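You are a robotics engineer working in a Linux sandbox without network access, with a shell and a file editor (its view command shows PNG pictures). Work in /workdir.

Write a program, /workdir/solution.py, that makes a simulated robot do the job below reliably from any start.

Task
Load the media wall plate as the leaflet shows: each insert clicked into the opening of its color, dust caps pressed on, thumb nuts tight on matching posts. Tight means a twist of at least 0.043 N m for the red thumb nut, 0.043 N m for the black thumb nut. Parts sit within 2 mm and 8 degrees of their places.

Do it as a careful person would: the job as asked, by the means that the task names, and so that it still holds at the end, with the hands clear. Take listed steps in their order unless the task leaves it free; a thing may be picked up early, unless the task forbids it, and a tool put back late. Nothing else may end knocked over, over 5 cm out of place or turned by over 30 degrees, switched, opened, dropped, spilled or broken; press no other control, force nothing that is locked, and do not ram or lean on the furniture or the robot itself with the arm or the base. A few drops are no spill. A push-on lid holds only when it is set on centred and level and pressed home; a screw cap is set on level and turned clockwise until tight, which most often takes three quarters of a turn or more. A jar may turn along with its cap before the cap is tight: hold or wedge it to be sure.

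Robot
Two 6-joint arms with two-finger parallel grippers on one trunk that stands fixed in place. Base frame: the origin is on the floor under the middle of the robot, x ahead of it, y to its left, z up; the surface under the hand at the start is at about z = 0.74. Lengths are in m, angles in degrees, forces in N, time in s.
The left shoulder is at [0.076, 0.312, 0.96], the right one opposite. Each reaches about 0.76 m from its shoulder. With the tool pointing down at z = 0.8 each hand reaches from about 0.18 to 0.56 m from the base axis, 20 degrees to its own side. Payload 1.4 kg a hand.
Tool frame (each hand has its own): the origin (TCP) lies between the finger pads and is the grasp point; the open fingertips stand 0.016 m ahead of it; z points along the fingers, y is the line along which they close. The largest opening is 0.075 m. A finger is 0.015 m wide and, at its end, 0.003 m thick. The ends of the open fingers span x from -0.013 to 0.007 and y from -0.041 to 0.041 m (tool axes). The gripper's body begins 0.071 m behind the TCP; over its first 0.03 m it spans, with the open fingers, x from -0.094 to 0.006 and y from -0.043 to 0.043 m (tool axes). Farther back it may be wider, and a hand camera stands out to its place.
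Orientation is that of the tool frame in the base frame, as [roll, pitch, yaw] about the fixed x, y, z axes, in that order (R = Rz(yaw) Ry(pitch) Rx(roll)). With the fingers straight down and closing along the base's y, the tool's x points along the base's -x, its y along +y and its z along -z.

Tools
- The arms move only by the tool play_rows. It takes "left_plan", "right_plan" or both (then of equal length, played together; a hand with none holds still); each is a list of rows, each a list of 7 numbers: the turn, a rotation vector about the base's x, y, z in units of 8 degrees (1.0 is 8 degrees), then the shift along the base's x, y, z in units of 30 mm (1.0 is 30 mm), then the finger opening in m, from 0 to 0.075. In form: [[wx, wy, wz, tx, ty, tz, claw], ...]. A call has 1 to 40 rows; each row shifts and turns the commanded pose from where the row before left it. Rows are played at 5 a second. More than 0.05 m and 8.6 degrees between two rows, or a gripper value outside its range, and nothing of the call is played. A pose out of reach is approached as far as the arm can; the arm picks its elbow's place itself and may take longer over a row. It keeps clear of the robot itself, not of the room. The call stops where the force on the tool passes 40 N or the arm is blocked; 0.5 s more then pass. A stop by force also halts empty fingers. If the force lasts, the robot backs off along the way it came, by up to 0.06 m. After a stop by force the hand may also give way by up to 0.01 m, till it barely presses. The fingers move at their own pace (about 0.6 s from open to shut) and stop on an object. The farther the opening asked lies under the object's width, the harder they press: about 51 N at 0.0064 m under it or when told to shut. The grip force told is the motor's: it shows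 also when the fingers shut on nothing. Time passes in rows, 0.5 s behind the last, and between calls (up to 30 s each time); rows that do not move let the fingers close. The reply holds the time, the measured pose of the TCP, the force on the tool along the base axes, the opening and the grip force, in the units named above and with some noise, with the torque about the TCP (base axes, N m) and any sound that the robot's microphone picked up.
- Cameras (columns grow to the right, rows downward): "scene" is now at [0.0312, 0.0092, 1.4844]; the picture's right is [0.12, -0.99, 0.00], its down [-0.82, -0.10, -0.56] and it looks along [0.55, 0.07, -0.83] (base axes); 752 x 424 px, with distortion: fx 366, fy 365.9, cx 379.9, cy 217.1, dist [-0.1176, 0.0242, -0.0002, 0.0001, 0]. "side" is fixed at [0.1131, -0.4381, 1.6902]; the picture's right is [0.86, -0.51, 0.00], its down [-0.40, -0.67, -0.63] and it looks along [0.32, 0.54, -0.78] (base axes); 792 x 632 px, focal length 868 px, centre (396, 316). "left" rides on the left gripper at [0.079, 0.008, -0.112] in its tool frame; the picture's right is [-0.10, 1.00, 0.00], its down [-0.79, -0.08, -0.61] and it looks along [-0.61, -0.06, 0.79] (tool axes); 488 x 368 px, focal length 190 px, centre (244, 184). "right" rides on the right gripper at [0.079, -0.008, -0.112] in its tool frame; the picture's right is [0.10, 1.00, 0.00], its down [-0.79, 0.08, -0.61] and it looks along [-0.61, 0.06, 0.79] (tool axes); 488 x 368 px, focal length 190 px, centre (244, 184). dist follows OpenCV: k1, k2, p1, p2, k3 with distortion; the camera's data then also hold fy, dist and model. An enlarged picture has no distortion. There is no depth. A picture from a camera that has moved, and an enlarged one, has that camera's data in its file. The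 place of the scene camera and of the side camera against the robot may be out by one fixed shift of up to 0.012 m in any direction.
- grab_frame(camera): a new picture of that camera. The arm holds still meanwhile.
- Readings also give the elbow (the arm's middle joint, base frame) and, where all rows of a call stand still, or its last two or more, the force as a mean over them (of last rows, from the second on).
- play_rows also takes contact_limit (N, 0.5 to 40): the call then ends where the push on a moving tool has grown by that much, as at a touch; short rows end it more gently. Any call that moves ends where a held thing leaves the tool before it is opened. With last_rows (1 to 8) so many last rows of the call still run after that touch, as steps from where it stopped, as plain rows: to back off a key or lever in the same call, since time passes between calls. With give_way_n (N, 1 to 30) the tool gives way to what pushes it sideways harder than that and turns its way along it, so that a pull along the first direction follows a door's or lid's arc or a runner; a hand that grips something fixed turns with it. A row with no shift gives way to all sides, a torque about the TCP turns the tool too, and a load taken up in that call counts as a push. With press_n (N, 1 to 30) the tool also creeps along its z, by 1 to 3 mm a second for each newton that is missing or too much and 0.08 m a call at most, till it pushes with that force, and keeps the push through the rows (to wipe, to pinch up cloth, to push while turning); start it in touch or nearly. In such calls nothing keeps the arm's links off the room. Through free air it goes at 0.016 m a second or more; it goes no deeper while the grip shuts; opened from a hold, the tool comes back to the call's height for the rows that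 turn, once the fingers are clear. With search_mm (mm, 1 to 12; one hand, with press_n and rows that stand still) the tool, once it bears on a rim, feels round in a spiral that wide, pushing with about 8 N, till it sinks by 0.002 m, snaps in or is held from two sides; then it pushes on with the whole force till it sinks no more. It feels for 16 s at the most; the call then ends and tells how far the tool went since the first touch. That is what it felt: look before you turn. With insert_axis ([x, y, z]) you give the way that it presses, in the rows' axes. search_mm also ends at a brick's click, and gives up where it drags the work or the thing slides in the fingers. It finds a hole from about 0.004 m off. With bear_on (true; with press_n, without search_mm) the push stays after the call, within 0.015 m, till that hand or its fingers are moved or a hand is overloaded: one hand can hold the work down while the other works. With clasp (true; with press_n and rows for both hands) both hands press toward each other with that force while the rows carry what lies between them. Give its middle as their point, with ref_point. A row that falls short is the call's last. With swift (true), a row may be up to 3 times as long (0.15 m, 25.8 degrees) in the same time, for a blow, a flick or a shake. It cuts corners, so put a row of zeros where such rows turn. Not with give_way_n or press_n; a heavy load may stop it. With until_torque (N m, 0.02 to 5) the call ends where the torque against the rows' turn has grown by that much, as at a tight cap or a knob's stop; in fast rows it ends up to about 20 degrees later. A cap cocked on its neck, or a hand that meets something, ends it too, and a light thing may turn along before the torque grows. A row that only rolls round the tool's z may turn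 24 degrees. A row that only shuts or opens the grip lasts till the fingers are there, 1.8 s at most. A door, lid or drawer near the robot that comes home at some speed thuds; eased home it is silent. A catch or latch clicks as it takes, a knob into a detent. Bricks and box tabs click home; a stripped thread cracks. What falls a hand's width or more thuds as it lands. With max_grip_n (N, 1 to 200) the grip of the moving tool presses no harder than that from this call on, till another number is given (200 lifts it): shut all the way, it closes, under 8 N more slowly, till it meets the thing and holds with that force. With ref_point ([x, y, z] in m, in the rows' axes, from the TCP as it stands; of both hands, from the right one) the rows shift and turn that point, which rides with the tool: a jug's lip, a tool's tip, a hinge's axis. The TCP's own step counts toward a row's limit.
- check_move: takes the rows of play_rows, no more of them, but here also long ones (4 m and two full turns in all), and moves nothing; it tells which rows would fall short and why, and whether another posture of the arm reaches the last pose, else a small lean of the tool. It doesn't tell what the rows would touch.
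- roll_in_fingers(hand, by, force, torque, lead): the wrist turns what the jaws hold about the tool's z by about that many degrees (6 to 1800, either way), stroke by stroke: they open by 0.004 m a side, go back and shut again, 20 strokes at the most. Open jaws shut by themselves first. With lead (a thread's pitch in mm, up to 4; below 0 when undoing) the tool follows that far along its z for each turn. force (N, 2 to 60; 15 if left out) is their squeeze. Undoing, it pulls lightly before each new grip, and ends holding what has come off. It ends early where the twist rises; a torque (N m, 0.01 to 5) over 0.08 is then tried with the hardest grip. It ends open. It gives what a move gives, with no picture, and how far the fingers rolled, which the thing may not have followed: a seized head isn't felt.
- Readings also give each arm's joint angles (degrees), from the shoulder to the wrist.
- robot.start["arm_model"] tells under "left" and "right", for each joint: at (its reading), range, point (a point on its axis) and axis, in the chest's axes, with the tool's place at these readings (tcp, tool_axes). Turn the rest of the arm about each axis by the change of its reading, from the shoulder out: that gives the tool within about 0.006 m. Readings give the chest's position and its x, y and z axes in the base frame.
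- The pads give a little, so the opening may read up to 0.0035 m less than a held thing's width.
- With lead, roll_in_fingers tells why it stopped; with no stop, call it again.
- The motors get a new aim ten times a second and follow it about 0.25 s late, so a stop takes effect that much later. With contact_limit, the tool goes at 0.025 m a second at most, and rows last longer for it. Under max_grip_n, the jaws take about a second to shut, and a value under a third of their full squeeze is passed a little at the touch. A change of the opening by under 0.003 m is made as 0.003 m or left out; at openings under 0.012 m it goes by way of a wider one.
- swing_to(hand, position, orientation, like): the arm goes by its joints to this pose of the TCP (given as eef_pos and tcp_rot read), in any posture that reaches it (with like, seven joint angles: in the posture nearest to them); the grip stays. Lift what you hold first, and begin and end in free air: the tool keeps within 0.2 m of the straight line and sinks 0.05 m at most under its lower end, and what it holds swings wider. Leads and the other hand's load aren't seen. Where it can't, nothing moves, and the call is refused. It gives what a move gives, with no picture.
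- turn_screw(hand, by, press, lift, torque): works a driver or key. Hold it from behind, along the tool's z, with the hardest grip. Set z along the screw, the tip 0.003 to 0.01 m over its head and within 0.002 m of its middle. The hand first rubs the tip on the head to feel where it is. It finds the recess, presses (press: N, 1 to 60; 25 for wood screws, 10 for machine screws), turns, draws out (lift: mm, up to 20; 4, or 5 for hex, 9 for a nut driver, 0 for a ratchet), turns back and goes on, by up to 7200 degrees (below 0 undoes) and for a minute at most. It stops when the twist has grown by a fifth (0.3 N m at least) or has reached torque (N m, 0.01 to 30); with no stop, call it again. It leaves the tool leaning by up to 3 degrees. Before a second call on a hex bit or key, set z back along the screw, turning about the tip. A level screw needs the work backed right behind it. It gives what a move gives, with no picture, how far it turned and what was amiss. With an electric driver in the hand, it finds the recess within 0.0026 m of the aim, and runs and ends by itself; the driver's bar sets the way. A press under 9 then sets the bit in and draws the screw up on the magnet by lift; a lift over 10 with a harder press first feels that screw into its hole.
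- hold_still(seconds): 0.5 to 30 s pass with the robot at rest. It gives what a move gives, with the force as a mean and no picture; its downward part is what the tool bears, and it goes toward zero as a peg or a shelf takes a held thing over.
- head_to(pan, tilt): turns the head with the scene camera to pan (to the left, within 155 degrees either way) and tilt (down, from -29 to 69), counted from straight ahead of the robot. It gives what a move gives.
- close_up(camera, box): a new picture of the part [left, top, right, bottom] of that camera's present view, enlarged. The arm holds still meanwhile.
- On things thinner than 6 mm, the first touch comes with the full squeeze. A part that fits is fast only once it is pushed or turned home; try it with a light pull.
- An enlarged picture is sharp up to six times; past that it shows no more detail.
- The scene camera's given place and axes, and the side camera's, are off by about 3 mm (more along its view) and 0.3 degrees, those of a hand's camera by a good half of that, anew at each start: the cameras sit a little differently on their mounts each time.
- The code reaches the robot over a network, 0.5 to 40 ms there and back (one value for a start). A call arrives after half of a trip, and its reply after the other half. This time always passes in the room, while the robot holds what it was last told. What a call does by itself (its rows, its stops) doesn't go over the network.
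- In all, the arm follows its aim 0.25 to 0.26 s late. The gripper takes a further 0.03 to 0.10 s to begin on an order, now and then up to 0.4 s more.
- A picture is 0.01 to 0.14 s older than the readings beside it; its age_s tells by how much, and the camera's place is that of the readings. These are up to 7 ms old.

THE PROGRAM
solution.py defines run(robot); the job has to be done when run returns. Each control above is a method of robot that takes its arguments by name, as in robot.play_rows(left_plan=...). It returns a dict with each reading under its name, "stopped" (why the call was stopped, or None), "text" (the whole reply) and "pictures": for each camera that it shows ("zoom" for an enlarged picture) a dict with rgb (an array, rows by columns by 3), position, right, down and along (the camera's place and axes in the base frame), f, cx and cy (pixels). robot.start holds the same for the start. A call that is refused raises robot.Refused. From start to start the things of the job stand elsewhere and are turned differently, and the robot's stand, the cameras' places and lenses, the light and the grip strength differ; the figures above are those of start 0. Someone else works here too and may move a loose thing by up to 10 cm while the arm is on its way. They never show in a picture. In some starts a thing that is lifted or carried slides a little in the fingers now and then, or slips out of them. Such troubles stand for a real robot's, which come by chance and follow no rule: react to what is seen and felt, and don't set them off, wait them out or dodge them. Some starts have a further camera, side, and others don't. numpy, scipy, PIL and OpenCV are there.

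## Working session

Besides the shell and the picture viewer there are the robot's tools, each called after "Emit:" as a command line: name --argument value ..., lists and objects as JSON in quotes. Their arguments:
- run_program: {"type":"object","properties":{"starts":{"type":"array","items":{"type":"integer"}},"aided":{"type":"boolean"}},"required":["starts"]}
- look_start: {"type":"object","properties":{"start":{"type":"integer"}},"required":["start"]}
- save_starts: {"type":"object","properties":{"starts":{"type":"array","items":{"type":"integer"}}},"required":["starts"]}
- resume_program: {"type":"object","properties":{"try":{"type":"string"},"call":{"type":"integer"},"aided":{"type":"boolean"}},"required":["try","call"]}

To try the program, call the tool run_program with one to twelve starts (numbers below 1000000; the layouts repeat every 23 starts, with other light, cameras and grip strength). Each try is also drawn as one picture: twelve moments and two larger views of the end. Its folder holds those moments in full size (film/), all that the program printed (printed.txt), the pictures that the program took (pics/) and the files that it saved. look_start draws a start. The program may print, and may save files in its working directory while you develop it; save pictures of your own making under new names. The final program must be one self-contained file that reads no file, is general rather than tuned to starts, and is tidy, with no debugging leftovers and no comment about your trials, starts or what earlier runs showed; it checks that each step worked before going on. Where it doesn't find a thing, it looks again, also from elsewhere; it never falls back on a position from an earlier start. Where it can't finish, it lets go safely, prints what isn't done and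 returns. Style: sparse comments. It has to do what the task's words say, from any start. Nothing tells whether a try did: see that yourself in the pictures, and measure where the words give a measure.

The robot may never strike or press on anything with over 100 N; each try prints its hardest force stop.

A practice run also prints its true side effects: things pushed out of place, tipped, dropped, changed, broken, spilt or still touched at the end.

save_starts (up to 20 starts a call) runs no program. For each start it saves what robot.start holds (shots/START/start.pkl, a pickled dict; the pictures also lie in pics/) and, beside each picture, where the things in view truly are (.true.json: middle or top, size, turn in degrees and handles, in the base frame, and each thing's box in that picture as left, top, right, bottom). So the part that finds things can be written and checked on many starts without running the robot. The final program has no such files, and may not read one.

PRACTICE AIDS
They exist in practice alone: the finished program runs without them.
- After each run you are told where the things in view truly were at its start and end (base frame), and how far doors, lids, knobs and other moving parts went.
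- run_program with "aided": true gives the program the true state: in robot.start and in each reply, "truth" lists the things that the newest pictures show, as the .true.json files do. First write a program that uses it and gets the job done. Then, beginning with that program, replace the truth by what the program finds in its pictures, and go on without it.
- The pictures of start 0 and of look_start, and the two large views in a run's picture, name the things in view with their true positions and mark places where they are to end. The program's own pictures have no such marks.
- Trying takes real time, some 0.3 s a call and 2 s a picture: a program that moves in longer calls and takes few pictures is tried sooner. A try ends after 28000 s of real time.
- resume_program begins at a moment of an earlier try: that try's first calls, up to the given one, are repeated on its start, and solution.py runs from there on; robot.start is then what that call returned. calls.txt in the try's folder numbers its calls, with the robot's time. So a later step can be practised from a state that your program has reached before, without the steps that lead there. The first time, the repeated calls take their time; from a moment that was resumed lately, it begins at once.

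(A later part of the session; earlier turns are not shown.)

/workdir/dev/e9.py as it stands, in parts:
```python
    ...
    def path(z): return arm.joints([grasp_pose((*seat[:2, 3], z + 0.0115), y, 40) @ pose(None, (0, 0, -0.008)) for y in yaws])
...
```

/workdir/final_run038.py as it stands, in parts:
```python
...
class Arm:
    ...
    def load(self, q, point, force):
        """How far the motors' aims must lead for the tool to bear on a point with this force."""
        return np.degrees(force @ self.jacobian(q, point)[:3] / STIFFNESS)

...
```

Emit:
run_program --starts '[111,113,114,115,116,117,118,119,128,131,133,134]' --aided false

```text
start 111: the program ran to its end; ended at 2258 s after 1537 calls; force stops 0; side effects: none; picture: runs/039_start111/film.png
truly, at the start (base frame, m): wall plate holder middle [0.552, 0.077, 0.76], turned -97.0 degrees; grey video coupler middle [0.583, 0.347, 0.783], turned -92.0 degrees; orange data jack middle [0.582, 0.297, 0.782], turned -92.0 degrees; blue data jack middle [0.58, 0.247, 0.782], turned -92.0 degrees; black speaker post middle [0.465, -0.174, 0.752], turned -178.0 degrees; white coax coupler middle [0.572, -0.16, 0.779], turned -90.0 degrees; red speaker post middle [0.572, -0.21, 0.778], turned -90.0 degrees; dust cap middle [0.472, 0.33, 0.746], turned 0.0 degrees; dust cap middle [0.501, 0.256, 0.758], turned 145.0 degrees; red thumb nut middle [0.528, -0.106, 0.76], turned 103.0 degrees; black thumb nut middle [0.51, -0.19, 0.76], turned -90.0 degrees; jack parts board middle [0.55, 0.298, 0.758], turned -92.0 degrees
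truly, at the end (base frame, m): wall plate holder middle [0.552, 0.077, 0.76], turned -97.0 degrees; grey video coupler middle [0.531, 0.079, 0.788], turned -97.0 degrees; orange data jack middle [0.537, 0.125, 0.786], turned -98.0 degrees; blue data jack middle [0.578, 0.12, 0.786], turned -97.0 degrees; black speaker post middle [0.525, 0.034, 0.783], turned -98.0 degrees; white coax coupler middle [0.572, 0.074, 0.783], turned -96.0 degrees; red speaker post middle [0.567, 0.028, 0.783], turned -97.0 degrees; dust cap middle [0.578, 0.12, 0.8], turned 84.0 degrees; dust cap middle [0.537, 0.125, 0.8], turned 82.0 degrees; red thumb nut middle [0.567, 0.028, 0.802], turned 129.0 degrees; black thumb nut middle [0.525, 0.034, 0.802], turned -54.0 degrees
The wall plate is loaded.

start 113: the program ran to its end; ended at 2071 s after 1462 calls; force stops 0; side effects: none; picture: runs/039_start113/film.png
truly, at the start (base frame, m): wall plate holder middle [0.557, -0.041, 0.76], turned -88.0 degrees; grey video coupler middle [0.572, 0.25, 0.783], turned -90.0 degrees; orange data jack middle [0.572, 0.2, 0.782], turned -90.0 degrees; blue data jack middle [0.572, 0.15, 0.782], turned -90.0 degrees; black speaker post middle [0.516, -0.216, 0.76], turned 39.0 degrees; white coax coupler middle [0.431, -0.228, 0.748], turned 127.0 degrees; red speaker post middle [0.572, -0.31, 0.778], turned -90.0 degrees; dust cap middle [0.518, 0.271, 0.758], turned -61.0 degrees; dust cap middle [0.502, 0.109, 0.752], turned 0.0 degrees; red thumb nut middle [0.487, -0.165, 0.747], turned 174.0 degrees; black thumb nut middle [0.543, -0.272, 0.76], turned -132.0 degrees; jack parts board middle [0.54, 0.2, 0.758], turned -90.0 degrees; post parts board middle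 [0.54, -0.26, 0.758], turned -90.0 degrees
truly, at the end (base frame, m): wall plate holder middle [0.556, -0.042, 0.76], turned -89.0 degrees; grey video coupler middle [0.535, -0.042, 0.788], turned -89.0 degrees; orange data jack middle [0.534, 0.004, 0.786], turned -89.0 degrees; blue data jack middle [0.576, 0.005, 0.786], turned -89.0 degrees; black speaker post middle [0.536, -0.088, 0.783], turned 92.0 degrees; white coax coupler middle [0.577, -0.041, 0.783], turned 91.0 degrees; red speaker post middle [0.578, -0.087, 0.783], turned -90.0 degrees; dust cap middle [0.576, 0.005, 0.8], turned -89.0 degrees; dust cap middle [0.534, 0.004, 0.8], turned 92.0 degrees; red thumb nut middle [0.578, -0.087, 0.802], turned 129.0 degrees; black thumb nut middle [0.536, -0.088, 0.802], turned -139.0 degrees
The wall plate is loaded.

start 114: the program ran to its end; ended at 2189 s after 1579 calls; force stops 0; side effects: none; picture: runs/039_start114/film.png
truly, at the start (base frame, m): wall plate holder middle [0.552, 0.126, 0.76], turned -97.0 degrees; grey video coupler middle [0.57, 0.408, 0.783], turned -85.0 degrees; orange data jack middle [0.574, 0.358, 0.782], turned -85.0 degrees; blue data jack middle [0.578, 0.308, 0.782], turned -85.0 degrees; black speaker post middle [0.529, -0.085, 0.76], turned -127.0 degrees; white coax coupler middle [0.572, -0.11, 0.779], turned -90.0 degrees; red speaker post middle [0.484, -0.111, 0.76], turned 156.0 degrees; dust cap middle [0.462, 0.338, 0.749], turned -107.0 degrees; dust cap middle [0.543, 0.315, 0.758], turned 76.0 degrees; red thumb nut middle [0.51, -0.041, 0.76], turned -168.0 degrees; black thumb nut middle [0.445, -0.056, 0.748], turned -23.0 degrees; jack parts board middle [0.542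, 0.355, 0.758], turned -85.0 degrees
truly, at the end (base frame, m): wall plate holder middle [0.552, 0.126, 0.76], turned -97.0 degrees; grey video coupler middle [0.531, 0.128, 0.788], turned -97.0 degrees; orange data jack middle [0.537, 0.174, 0.786], turned -98.0 degrees; blue data jack middle [0.578, 0.169, 0.786], turned -98.0 degrees; black speaker post middle [0.525, 0.083, 0.783], turned -95.0 degrees; white coax coupler middle [0.573, 0.123, 0.783], turned -96.0 degrees; red speaker post middle [0.567, 0.078, 0.783], turned 84.0 degrees; dust cap middle [0.537, 0.174, 0.8], turned 83.0 degrees; dust cap middle [0.578, 0.169, 0.8], turned 82.0 degrees; red thumb nut middle [0.567, 0.078, 0.802], turned -157.0 degrees; black thumb nut middle [0.525, 0.083, 0.802], turned 120.0 degrees; jack parts board middle [0.55, 0.357, 0.758], turned -82.0 degrees
The wall plate is loaded.

start 115: the program ran to its end; ended at 2019 s after 1338 calls; force stops 0; side effects: none; picture: runs/039_start115/film.png
truly, at the start (base frame, m): wall plate holder middle [0.55, 0.063, 0.76], turned -81.0 degrees; grey video coupler middle [0.564, 0.361, 0.783], turned -88.0 degrees; orange data jack middle [0.566, 0.311, 0.782], turned -88.0 degrees; blue data jack middle [0.568, 0.261, 0.782], turned -88.0 degrees; black speaker post middle [0.642, -0.134, 0.748], turned -106.0 degrees; white coax coupler middle [0.532, -0.164, 0.76], turned 93.0 degrees; red speaker post middle [0.644, -0.179, 0.748], turned 82.0 degrees; dust cap middle [0.567, 0.219, 0.752], turned -10.0 degrees; dust cap middle [0.534, 0.362, 0.758], turned 4.0 degrees; red thumb nut middle [0.438, -0.155, 0.748], turned 10.0 degrees; black thumb nut middle [0.485, -0.091, 0.76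], turned 163.0 degrees; jack parts board middle [0.534, 0.31, 0.758], turned -88.0 degrees; post parts board middle [0.54, -0.16, 0.758], turned -90.0 degrees
truly, at the end (base frame, m): wall plate holder middle [0.549, 0.063, 0.76], turned -81.0 degrees; grey video coupler middle [0.529, 0.06, 0.788], turned -82.0 degrees; orange data jack middle [0.522, 0.105, 0.786], turned -80.0 degrees; blue data jack middle [0.563, 0.112, 0.786], turned -82.0 degrees; black speaker post middle [0.536, 0.014, 0.783], turned -82.0 degrees; white coax coupler middle [0.57, 0.066, 0.783], turned 101.0 degrees; red speaker post middle [0.577, 0.021, 0.783], turned 98.0 degrees; dust cap middle [0.563, 0.112, 0.8], turned 98.0 degrees; dust cap middle [0.522, 0.105, 0.8], turned -82.0 degrees; red thumb nut middle [0.577, 0.021, 0.802], turned -89.0 degrees; black thumb nut middle [0.536, 0.014, 0.802], turned 179.0 degrees; jack parts board middle [0.535, 0.31, 0.758], turned -88.0 degrees
The wall plate is loaded.

start 116: the program ran to its end; ended at 1944 s after 1348 calls; force stops 0; side effects: none; picture: runs/039_start116/film.png
truly, at the start (base frame, m): wall plate holder middle [0.551, 0.005, 0.76], turned -94.0 degrees; grey video coupler middle [0.572, 0.3, 0.783], turned -90.0 degrees; orange data jack middle [0.572, 0.25, 0.782], turned -90.0 degrees; blue data jack middle [0.572, 0.2, 0.782], turned -90.0 degrees; black speaker post middle [0.572, -0.16, 0.778], turned -90.0 degrees; white coax coupler middle [0.469, -0.2, 0.748], turned 82.0 degrees; red speaker post middle [0.439, -0.173, 0.748], turned -95.0 degrees; dust cap middle [0.604, 0.165, 0.752], turned -148.0 degrees; dust cap middle [0.49, 0.215, 0.758], turned 37.0 degrees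; red thumb nut middle [0.526, -0.2, 0.76], turned -124.0 degrees; black thumb nut middle [0.51, -0.24, 0.76], turned -90.0 degrees; jack parts board middle [0.54, 0.25, 0.758], turned -90.0 degrees
truly, at the end (base frame, m): wall plate holder middle [0.551, 0.005, 0.76], turned -94.0 degrees; grey video coupler middle [0.53, 0.007, 0.788], turned -94.0 degrees; orange data jack middle [0.533, 0.053, 0.786], turned -95.0 degrees; blue data jack middle [0.575, 0.05, 0.786], turned -94.0 degrees; black speaker post middle [0.526, -0.039, 0.783], turned -94.0 degrees; white coax coupler middle [0.571, 0.004, 0.783], turned 86.0 degrees; red speaker post middle [0.568, -0.042, 0.783], turned -94.0 degrees; dust cap middle [0.533, 0.053, 0.8], turned -96.0 degrees; dust cap middle [0.575, 0.05, 0.8], turned 85.0 degrees; red thumb nut middle [0.568, -0.042, 0.802], turned -108.0 degrees; black thumb nut middle [0.526, -0.039, 0.802], turned -63.0 degrees
The wall plate is loaded.

start 117: the program ran to its end; ended at 2455 s after 1752 calls; force stops 0; side effects: none; picture: runs/039_start117/film.png
truly, at the start (base frame, m): wall plate holder middle [0.549, 0.037, 0.76], turned -96.0 degrees; grey video coupler middle [0.572, 0.3, 0.783], turned -90.0 degrees; orange data jack middle [0.572, 0.25, 0.782], turned -90.0 degrees; blue data jack middle [0.572, 0.2, 0.782], turned -90.0 degrees; black speaker post middle [0.481, -0.182, 0.76], turned 177.0 degrees; white coax coupler middle [0.617, -0.237, 0.75], turned 4.0 degrees; red speaker post middle [0.491, -0.116, 0.748], turned -155.0 degrees; dust cap middle [0.581, 0.345, 0.749], turned 176.0 degrees; dust cap middle [0.487, 0.275, 0.758], turned -32.0 degrees; red thumb nut middle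 [0.567, -0.341, 0.747], turned 159.0 degrees; black thumb nut middle [0.519, -0.198, 0.76], turned -110.0 degrees; jack parts board middle [0.54, 0.25, 0.758], turned -90.0 degrees
truly, at the end (base frame, m): wall plate holder middle [0.549, 0.037, 0.76], turned -97.0 degrees; grey video coupler middle [0.528, 0.039, 0.788], turned -95.0 degrees; orange data jack middle [0.534, 0.085, 0.786], turned -98.0 degrees; blue data jack middle [0.575, 0.08, 0.786], turned -96.0 degrees; black speaker post middle [0.523, -0.007, 0.783], turned 83.0 degrees; white coax coupler middle [0.57, 0.034, 0.783], turned 85.0 degrees; red speaker post middle [0.565, -0.012, 0.783], turned -98.0 degrees; dust cap middle [0.534, 0.085, 0.8], turned -98.0 degrees; dust cap middle [0.575, 0.08, 0.8], turned -95.0 degrees; red thumb nut middle [0.565, -0.012, 0.802], turned 91.0 degrees; black thumb nut middle [0.523, -0.007, 0.802], turned -88.0 degrees
The wall plate is loaded.

start 118: the program ran to its end; ended at 2219 s after 1552 calls; force stops 0; side effects: none; picture: runs/039_start118/film.png
truly, at the start (base frame, m): wall plate holder middle [0.552, 0.008, 0.76], turned -90.0 degrees; grey video coupler middle [0.572, 0.324, 0.783], turned -83.0 degrees; orange data jack middle [0.578, 0.274, 0.782], turned -83.0 degrees; blue data jack middle [0.585, 0.224, 0.782], turned -83.0 degrees; black speaker post middle [0.541, -0.171, 0.76], turned -73.0 degrees; white coax coupler middle [0.499, -0.111, 0.75], turned 90.0 degrees; red speaker post middle [0.636, -0.143, 0.75], turned 10.0 degrees; dust cap middle [0.469, 0.349, 0.749], turned 75.0 degrees; dust cap middle [0.509, 0.166, 0.749], turned 6.0 degrees; red thumb nut middle [0.523, -0.217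, 0.76], turned -134.0 degrees; black thumb nut middle [0.442, -0.214, 0.748], turned 95.0 degrees; jack parts board middle [0.546, 0.27, 0.758], turned -83.0 degrees
truly, at the end (base frame, m): wall plate holder middle [0.551, 0.008, 0.76], turned -90.0 degrees; grey video coupler middle [0.53, 0.008, 0.788], turned -90.0 degrees; orange data jack middle [0.53, 0.054, 0.786], turned -90.0 degrees; blue data jack middle [0.572, 0.054, 0.786], turned -90.0 degrees; black speaker post middle [0.53, -0.038, 0.783], turned -91.0 degrees; white coax coupler middle [0.572, 0.008, 0.783], turned 90.0 degrees; red speaker post middle [0.572, -0.038, 0.783], turned -90.0 degrees; dust cap middle [0.53, 0.054, 0.8], turned 89.0 degrees; dust cap middle [0.572, 0.054, 0.8], turned 90.0 degrees; red thumb nut middle [0.572, -0.038, 0.802], turned -121.0 degrees; black thumb nut middle [0.53, -0.038, 0.802], turned 172.0 degrees
The wall plate is loaded.

start 119: the program ran to its end; ended at 2282 s after 1597 calls; force stops 0; side effects: none; picture: runs/039_start119/film.png
truly, at the start (base frame, m): wall plate holder middle [0.564, -0.073, 0.76], turned -93.0 degrees; grey video coupler middle [0.578, 0.195, 0.783], turned -88.0 degrees; orange data jack middle [0.58, 0.145, 0.782], turned -88.0 degrees; blue data jack middle [0.582, 0.095, 0.782], turned -88.0 degrees; black speaker post middle [0.531, -0.269, 0.76], turned 40.0 degrees; white coax coupler middle [0.631, -0.234, 0.75], turned 30.0 degrees; red speaker post middle [0.453, -0.26, 0.748], turned -77.0 degrees; dust cap middle [0.499, 0.075, 0.758], turned -154.0 degrees; dust cap middle [0.517, 0.208, 0.758], turned -139.0 degrees; red thumb nut middle [0.554, -0.222, 0.748], turned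 -99.0 degrees; black thumb nut middle [0.51, -0.34, 0.76], turned -90.0 degrees; post parts board middle [0.54, -0.31, 0.758], turned -90.0 degrees; jack parts board middle [0.548, 0.143, 0.758], turned -88.0 degrees
truly, at the end (base frame, m): wall plate holder middle [0.564, -0.073, 0.76], turned -93.0 degrees; grey video coupler middle [0.543, -0.072, 0.788], turned -94.0 degrees; orange data jack middle [0.546, -0.026, 0.786], turned -92.0 degrees; blue data jack middle [0.588, -0.028, 0.787], turned -92.0 degrees; black speaker post middle [0.541, -0.118, 0.783], turned 86.0 degrees; white coax coupler middle [0.585, -0.074, 0.783], turned -92.0 degrees; red speaker post middle [0.583, -0.12, 0.783], turned -94.0 degrees; dust cap middle [0.588, -0.028, 0.8], turned -93.0 degrees; dust cap middle [0.546, -0.026, 0.8], turned -92.0 degrees; red thumb nut middle [0.583, -0.12, 0.802], turned 179.0 degrees; black thumb nut middle [0.541, -0.118, 0.802], turned -63.0 degrees; post parts board middle [0.54, -0.31, 0.758], turned -90.0 degrees
The wall plate is loaded.

start 128: the program ran to its end; ended at 2650 s after 1939 calls; force stops 0; side effects: none; picture: runs/039_start128/film.png
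truly, at the start (base frame, m): wall plate holder middle [0.552, 0.033, 0.76], turned -100.0 degrees; grey video coupler middle [0.568, 0.344, 0.783], turned -73.0 degrees; orange data jack middle [0.583, 0.296, 0.782], turned -73.0 degrees; blue data jack middle [0.598, 0.248, 0.782], turned -73.0 degrees; black speaker post middle [0.532, -0.184, 0.76], turned 54.0 degrees; white coax coupler middle [0.572, -0.21, 0.779], turned -90.0 degrees; red speaker post middle [0.572, -0.26, 0.778], turned -90.0 degrees; dust cap middle [0.467, 0.261, 0.746], turned -56.0 degrees; dust cap middle [0.522, 0.311, 0.758], turned 8.0 degrees; red thumb nut middle [0.537, -0.141, 0.76], turned 6.0 degrees; black thumb nut middle [0.502, -0.099, 0.748], turned -106.0 degrees; post parts board middle [0.54, -0.21, 0.758], turned -90.0 degrees; jack parts board middle [0.553, 0.287, 0.758], turned -73.0 degrees
truly, at the end (base frame, m): wall plate holder middle [0.552, 0.033, 0.76], turned -100.0 degrees; grey video coupler middle [0.531, 0.036, 0.788], turned -101.0 degrees; orange data jack middle [0.54, 0.082, 0.786], turned -100.0 degrees; blue data jack middle [0.581, 0.074, 0.786], turned -101.0 degrees; black speaker post middle [0.523, -0.009, 0.783], turned -101.0 degrees; white coax coupler middle [0.573, 0.029, 0.783], turned -100.0 degrees; red speaker post middle [0.564, -0.016, 0.783], turned -100.0 degrees; dust cap middle [0.581, 0.074, 0.8], turned 80.0 degrees; dust cap middle [0.54, 0.082, 0.8], turned 81.0 degrees; red thumb nut middle [0.564, -0.016, 0.802], turned 23.0 degrees; black thumb nut middle [0.523, -0.009, 0.802], turned -168.0 degrees
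The wall plate is loaded.

start 131: the program ran to its end; ended at 2645 s after 1931 calls; force stops 0; side effects: none; picture: runs/039_start131/film.png
truly, at the start (base frame, m): wall plate holder middle [0.591, -0.002, 0.76], turned -87.0 degrees; grey video coupler middle [0.569, 0.307, 0.783], turned -88.0 degrees; orange data jack middle [0.571, 0.257, 0.782], turned -88.0 degrees; blue data jack middle [0.573, 0.207, 0.782], turned -88.0 degrees; black speaker post middle [0.513, -0.141, 0.76], turned 154.0 degrees; white coax coupler middle [0.572, -0.21, 0.779], turned -90.0 degrees; red speaker post middle [0.532, -0.219, 0.76], turned 71.0 degrees; dust cap middle [0.483, 0.364, 0.746], turned 88.0 degrees; dust cap middle [0.641, 0.285, 0.746], turned -110.0 degrees; red thumb nut middle [0.611, -0.16, 0.747], turned 44.0 degrees; black thumb nut middle [0.487, -0.217, 0.76], turned -109.0 degrees; jack parts board middle [0.539, 0.256, 0.758], turned -88.0 degrees; post parts board middle [0.54, -0.21, 0.758], turned -90.0 degrees
truly, at the end (base frame, m): wall plate holder middle [0.591, -0.002, 0.76], turned -87.0 degrees; grey video coupler middle [0.57, -0.004, 0.788], turned -87.0 degrees; orange data jack middle [0.567, 0.042, 0.786], turned -87.0 degrees; blue data jack middle [0.609, 0.045, 0.787], turned -87.0 degrees; black speaker post middle [0.572, -0.049, 0.783], turned 95.0 degrees; white coax coupler middle [0.612, -0.001, 0.783], turned -89.0 degrees; red speaker post middle [0.614, -0.047, 0.783], turned 93.0 degrees; dust cap middle [0.567, 0.042, 0.8], turned -87.0 degrees; dust cap middle [0.609, 0.045, 0.8], turned 92.0 degrees; red thumb nut middle [0.614, -0.047, 0.802], turned 86.0 degrees; black thumb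 nut middle [0.572, -0.049, 0.802], turned -79.0 degrees
The wall plate is loaded.

start 133: the program ran to its end; ended at 2057 s after 1424 calls; force stops 0; side effects: none; picture: runs/039_start133/film.png
truly, at the start (base frame, m): wall plate holder middle [0.578, 0.013, 0.76], turned -93.0 degrees; grey video coupler middle [0.572, 0.3, 0.783], turned -90.0 degrees; orange data jack middle [0.572, 0.25, 0.782], turned -90.0 degrees; blue data jack middle [0.572, 0.2, 0.782], turned -90.0 degrees; black speaker post middle [0.534, -0.14, 0.76], turned -2.0 degrees; white coax coupler middle [0.572, -0.21, 0.779], turned -90.0 degrees; red speaker post middle [0.494, -0.132, 0.76], turned 107.0 degrees; dust cap middle [0.528, 0.337, 0.754], turned 145.0 degrees; dust cap middle [0.458, 0.208, 0.749], turned 62.0 degrees; red thumb nut middle [0.509, -0.21, 0.76], turned -124.0 degrees; black thumb nut middle [0.61, -0.198, 0.748], turned -146.0 degrees; jack parts board middle [0.54, 0.25, 0.758], turned -90.0 degrees
truly, at the end (base frame, m): wall plate holder middle [0.578, 0.013, 0.76], turned -93.0 degrees; grey video coupler middle [0.557, 0.014, 0.788], turned -91.0 degrees; orange data jack middle [0.559, 0.06, 0.786], turned -93.0 degrees; blue data jack middle [0.601, 0.058, 0.786], turned -93.0 degrees; black speaker post middle [0.555, -0.032, 0.783], turned -94.0 degrees; white coax coupler middle [0.599, 0.012, 0.783], turned -95.0 degrees; red speaker post middle [0.597, -0.034, 0.783], turned -92.0 degrees; dust cap middle [0.559, 0.06, 0.8], turned 87.0 degrees; dust cap middle [0.601, 0.058, 0.8], turned 87.0 degrees; red thumb nut middle [0.597, -0.034, 0.802], turned -114.0 degrees; black thumb nut middle [0.555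, -0.032, 0.802], turned -132.0 degrees
The wall plate is loaded.

start 134: the program ran to its end; ended at 1960 s after 1304 calls; force stops 0; side effects: none; picture: runs/039_start134/film.png
truly, at the start (base frame, m): wall plate holder middle [0.552, 0.077, 0.76], turned -97.0 degrees; grey video coupler middle [0.583, 0.347, 0.783], turned -92.0 degrees; orange data jack middle [0.582, 0.297, 0.782], turned -92.0 degrees; blue data jack middle [0.58, 0.247, 0.782], turned -92.0 degrees; black speaker post middle [0.465, -0.174, 0.752], turned -178.0 degrees; white coax coupler middle [0.572, -0.16, 0.779], turned -90.0 degrees; red speaker post middle [0.572, -0.21, 0.778], turned -90.0 degrees; dust cap middle [0.472, 0.33, 0.746], turned 0.0 degrees; dust cap middle [0.501, 0.256, 0.758], turned 145.0 degrees; red thumb nut middle [0.528, -0.106, 0.76], turned 103.0 degrees; black thumb nut middle [0.51, -0.19, 0.76], turned -90.0 degrees; jack parts board middle [0.55, 0.298, 0.758], turned -92.0 degrees
truly, at the end (base frame, m): wall plate holder middle [0.552, 0.077, 0.76], turned -97.0 degrees; grey video coupler middle [0.531, 0.079, 0.788], turned -98.0 degrees; orange data jack middle [0.536, 0.125, 0.786], turned -97.0 degrees; blue data jack middle [0.578, 0.12, 0.787], turned -97.0 degrees; black speaker post middle [0.525, 0.034, 0.783], turned -97.0 degrees; white coax coupler middle [0.572, 0.074, 0.783], turned -95.0 degrees; red speaker post middle [0.567, 0.029, 0.783], turned -98.0 degrees; dust cap middle [0.578, 0.12, 0.8], turned 82.0 degrees; dust cap middle [0.536, 0.125, 0.8], turned 84.0 degrees; red thumb nut middle [0.567, 0.029, 0.802], turned 131.0 degrees; black thumb nut middle [0.525, 0.034, 0.802],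 turned -68.0 degrees; jack parts board middle [0.549, 0.298, 0.758], turned -92.0 degrees
The wall plate is loaded.
```

```bash
cd /workdir && cmp solution.py runs/039_start134/solution.py && cmp solution.py final_run038.py && echo "solution.py is the tested file"; python3 - <<'EOF'
import glob, json, os, cv2, numpy as np
ims = []
for d in sorted(glob.glob('runs/039_start*')):
    fs = sorted(glob.glob(d + '/pics/*_zoom.json'), key=lambda f: int(os.path.basename(f).split('_')[0]))
    head = [json.load(open(f))['position'][2] > 1.3 for f in fs]
    print(d[-3:], 're-surveys', sum(h and not g for g, h in zip([False] + head, head)) - 1)
    im = cv2.resize(cv2.imread(fs[-1][:-5] + '.png'), (366, 276)); cv2.putText(im, d[-3:], (4, 26), 0, 0.9, (0, 255, 255), 2); ims.append(im)
cv2.imwrite('/tmp/m.png', np.vstack([np.hstack(ims[i:i + 4]) for i in range(0, 12, 4)]))
EOF
```

```text
solution.py is the tested file
111 re-surveys 0
113 re-surveys 1
114 re-surveys 1
115 re-surveys 0
116 re-surveys 0
117 re-surveys 0
118 re-surveys 0
119 re-surveys 0
128 re-surveys 1
131 re-surveys 2
133 re-surveys 2
134 re-surveys 1
```

View /tmp/m.png

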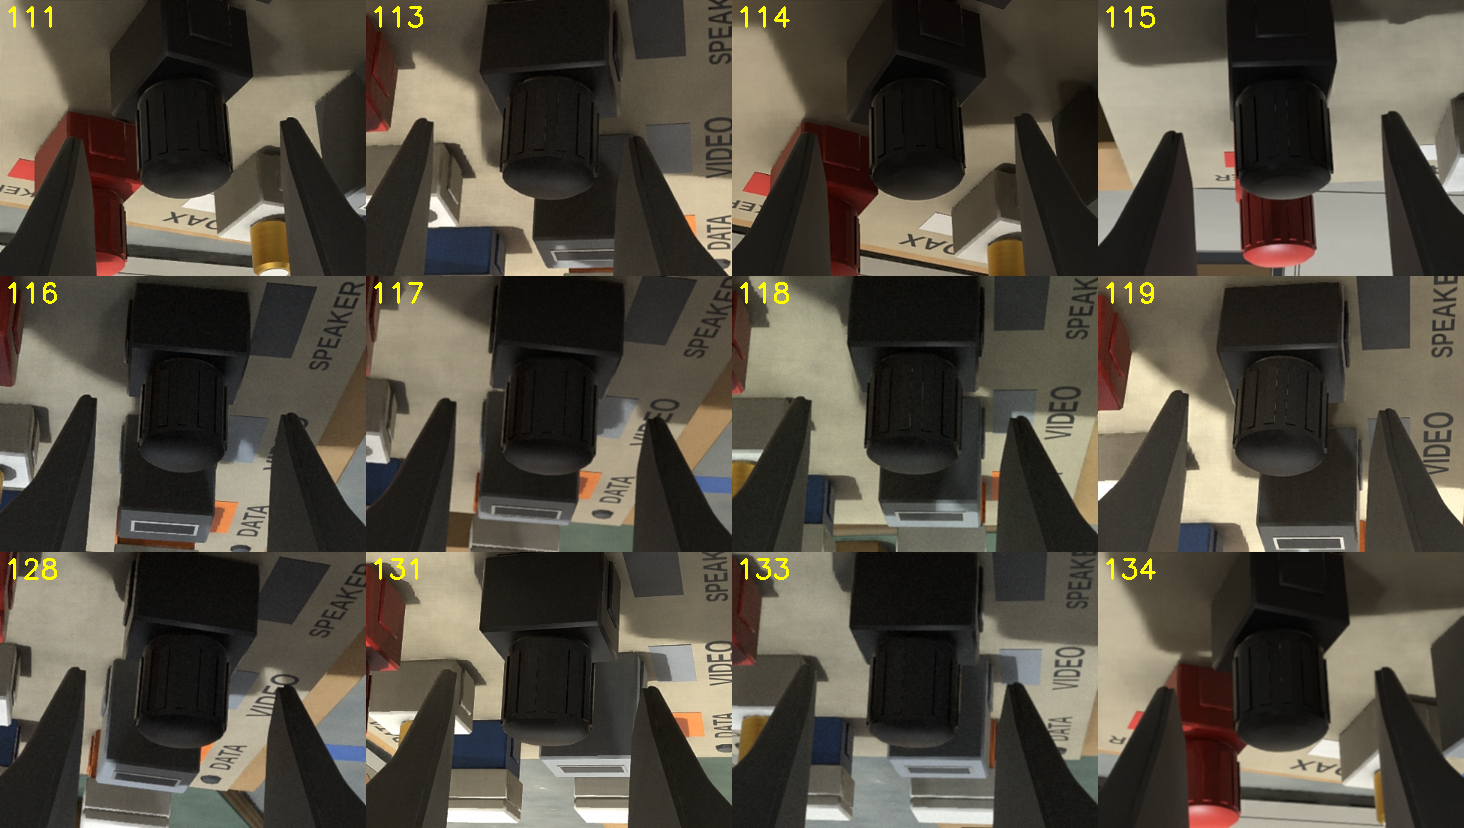

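View /workdir/runs/039_start134/film.png

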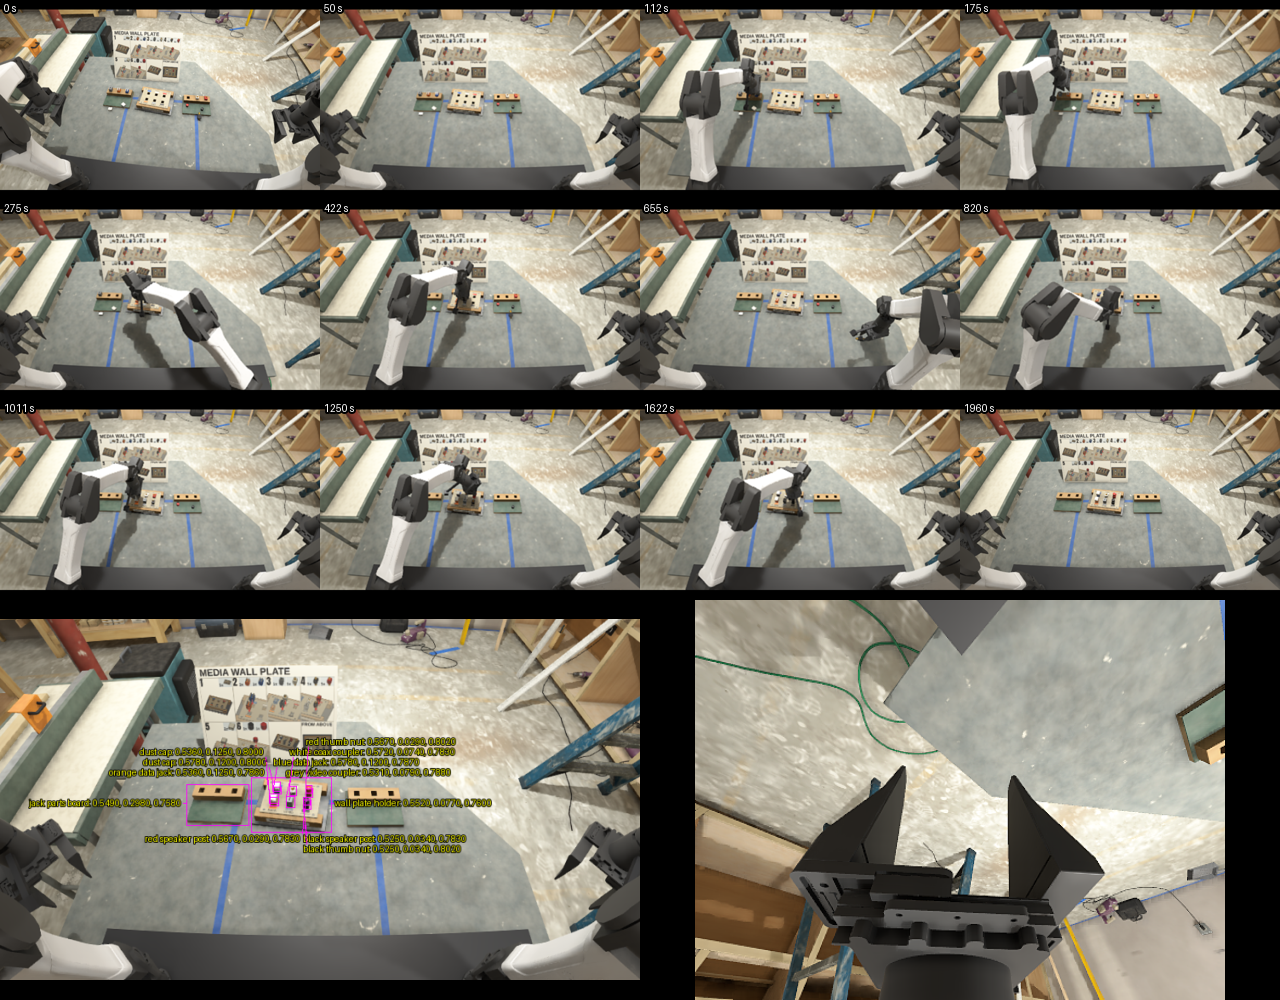

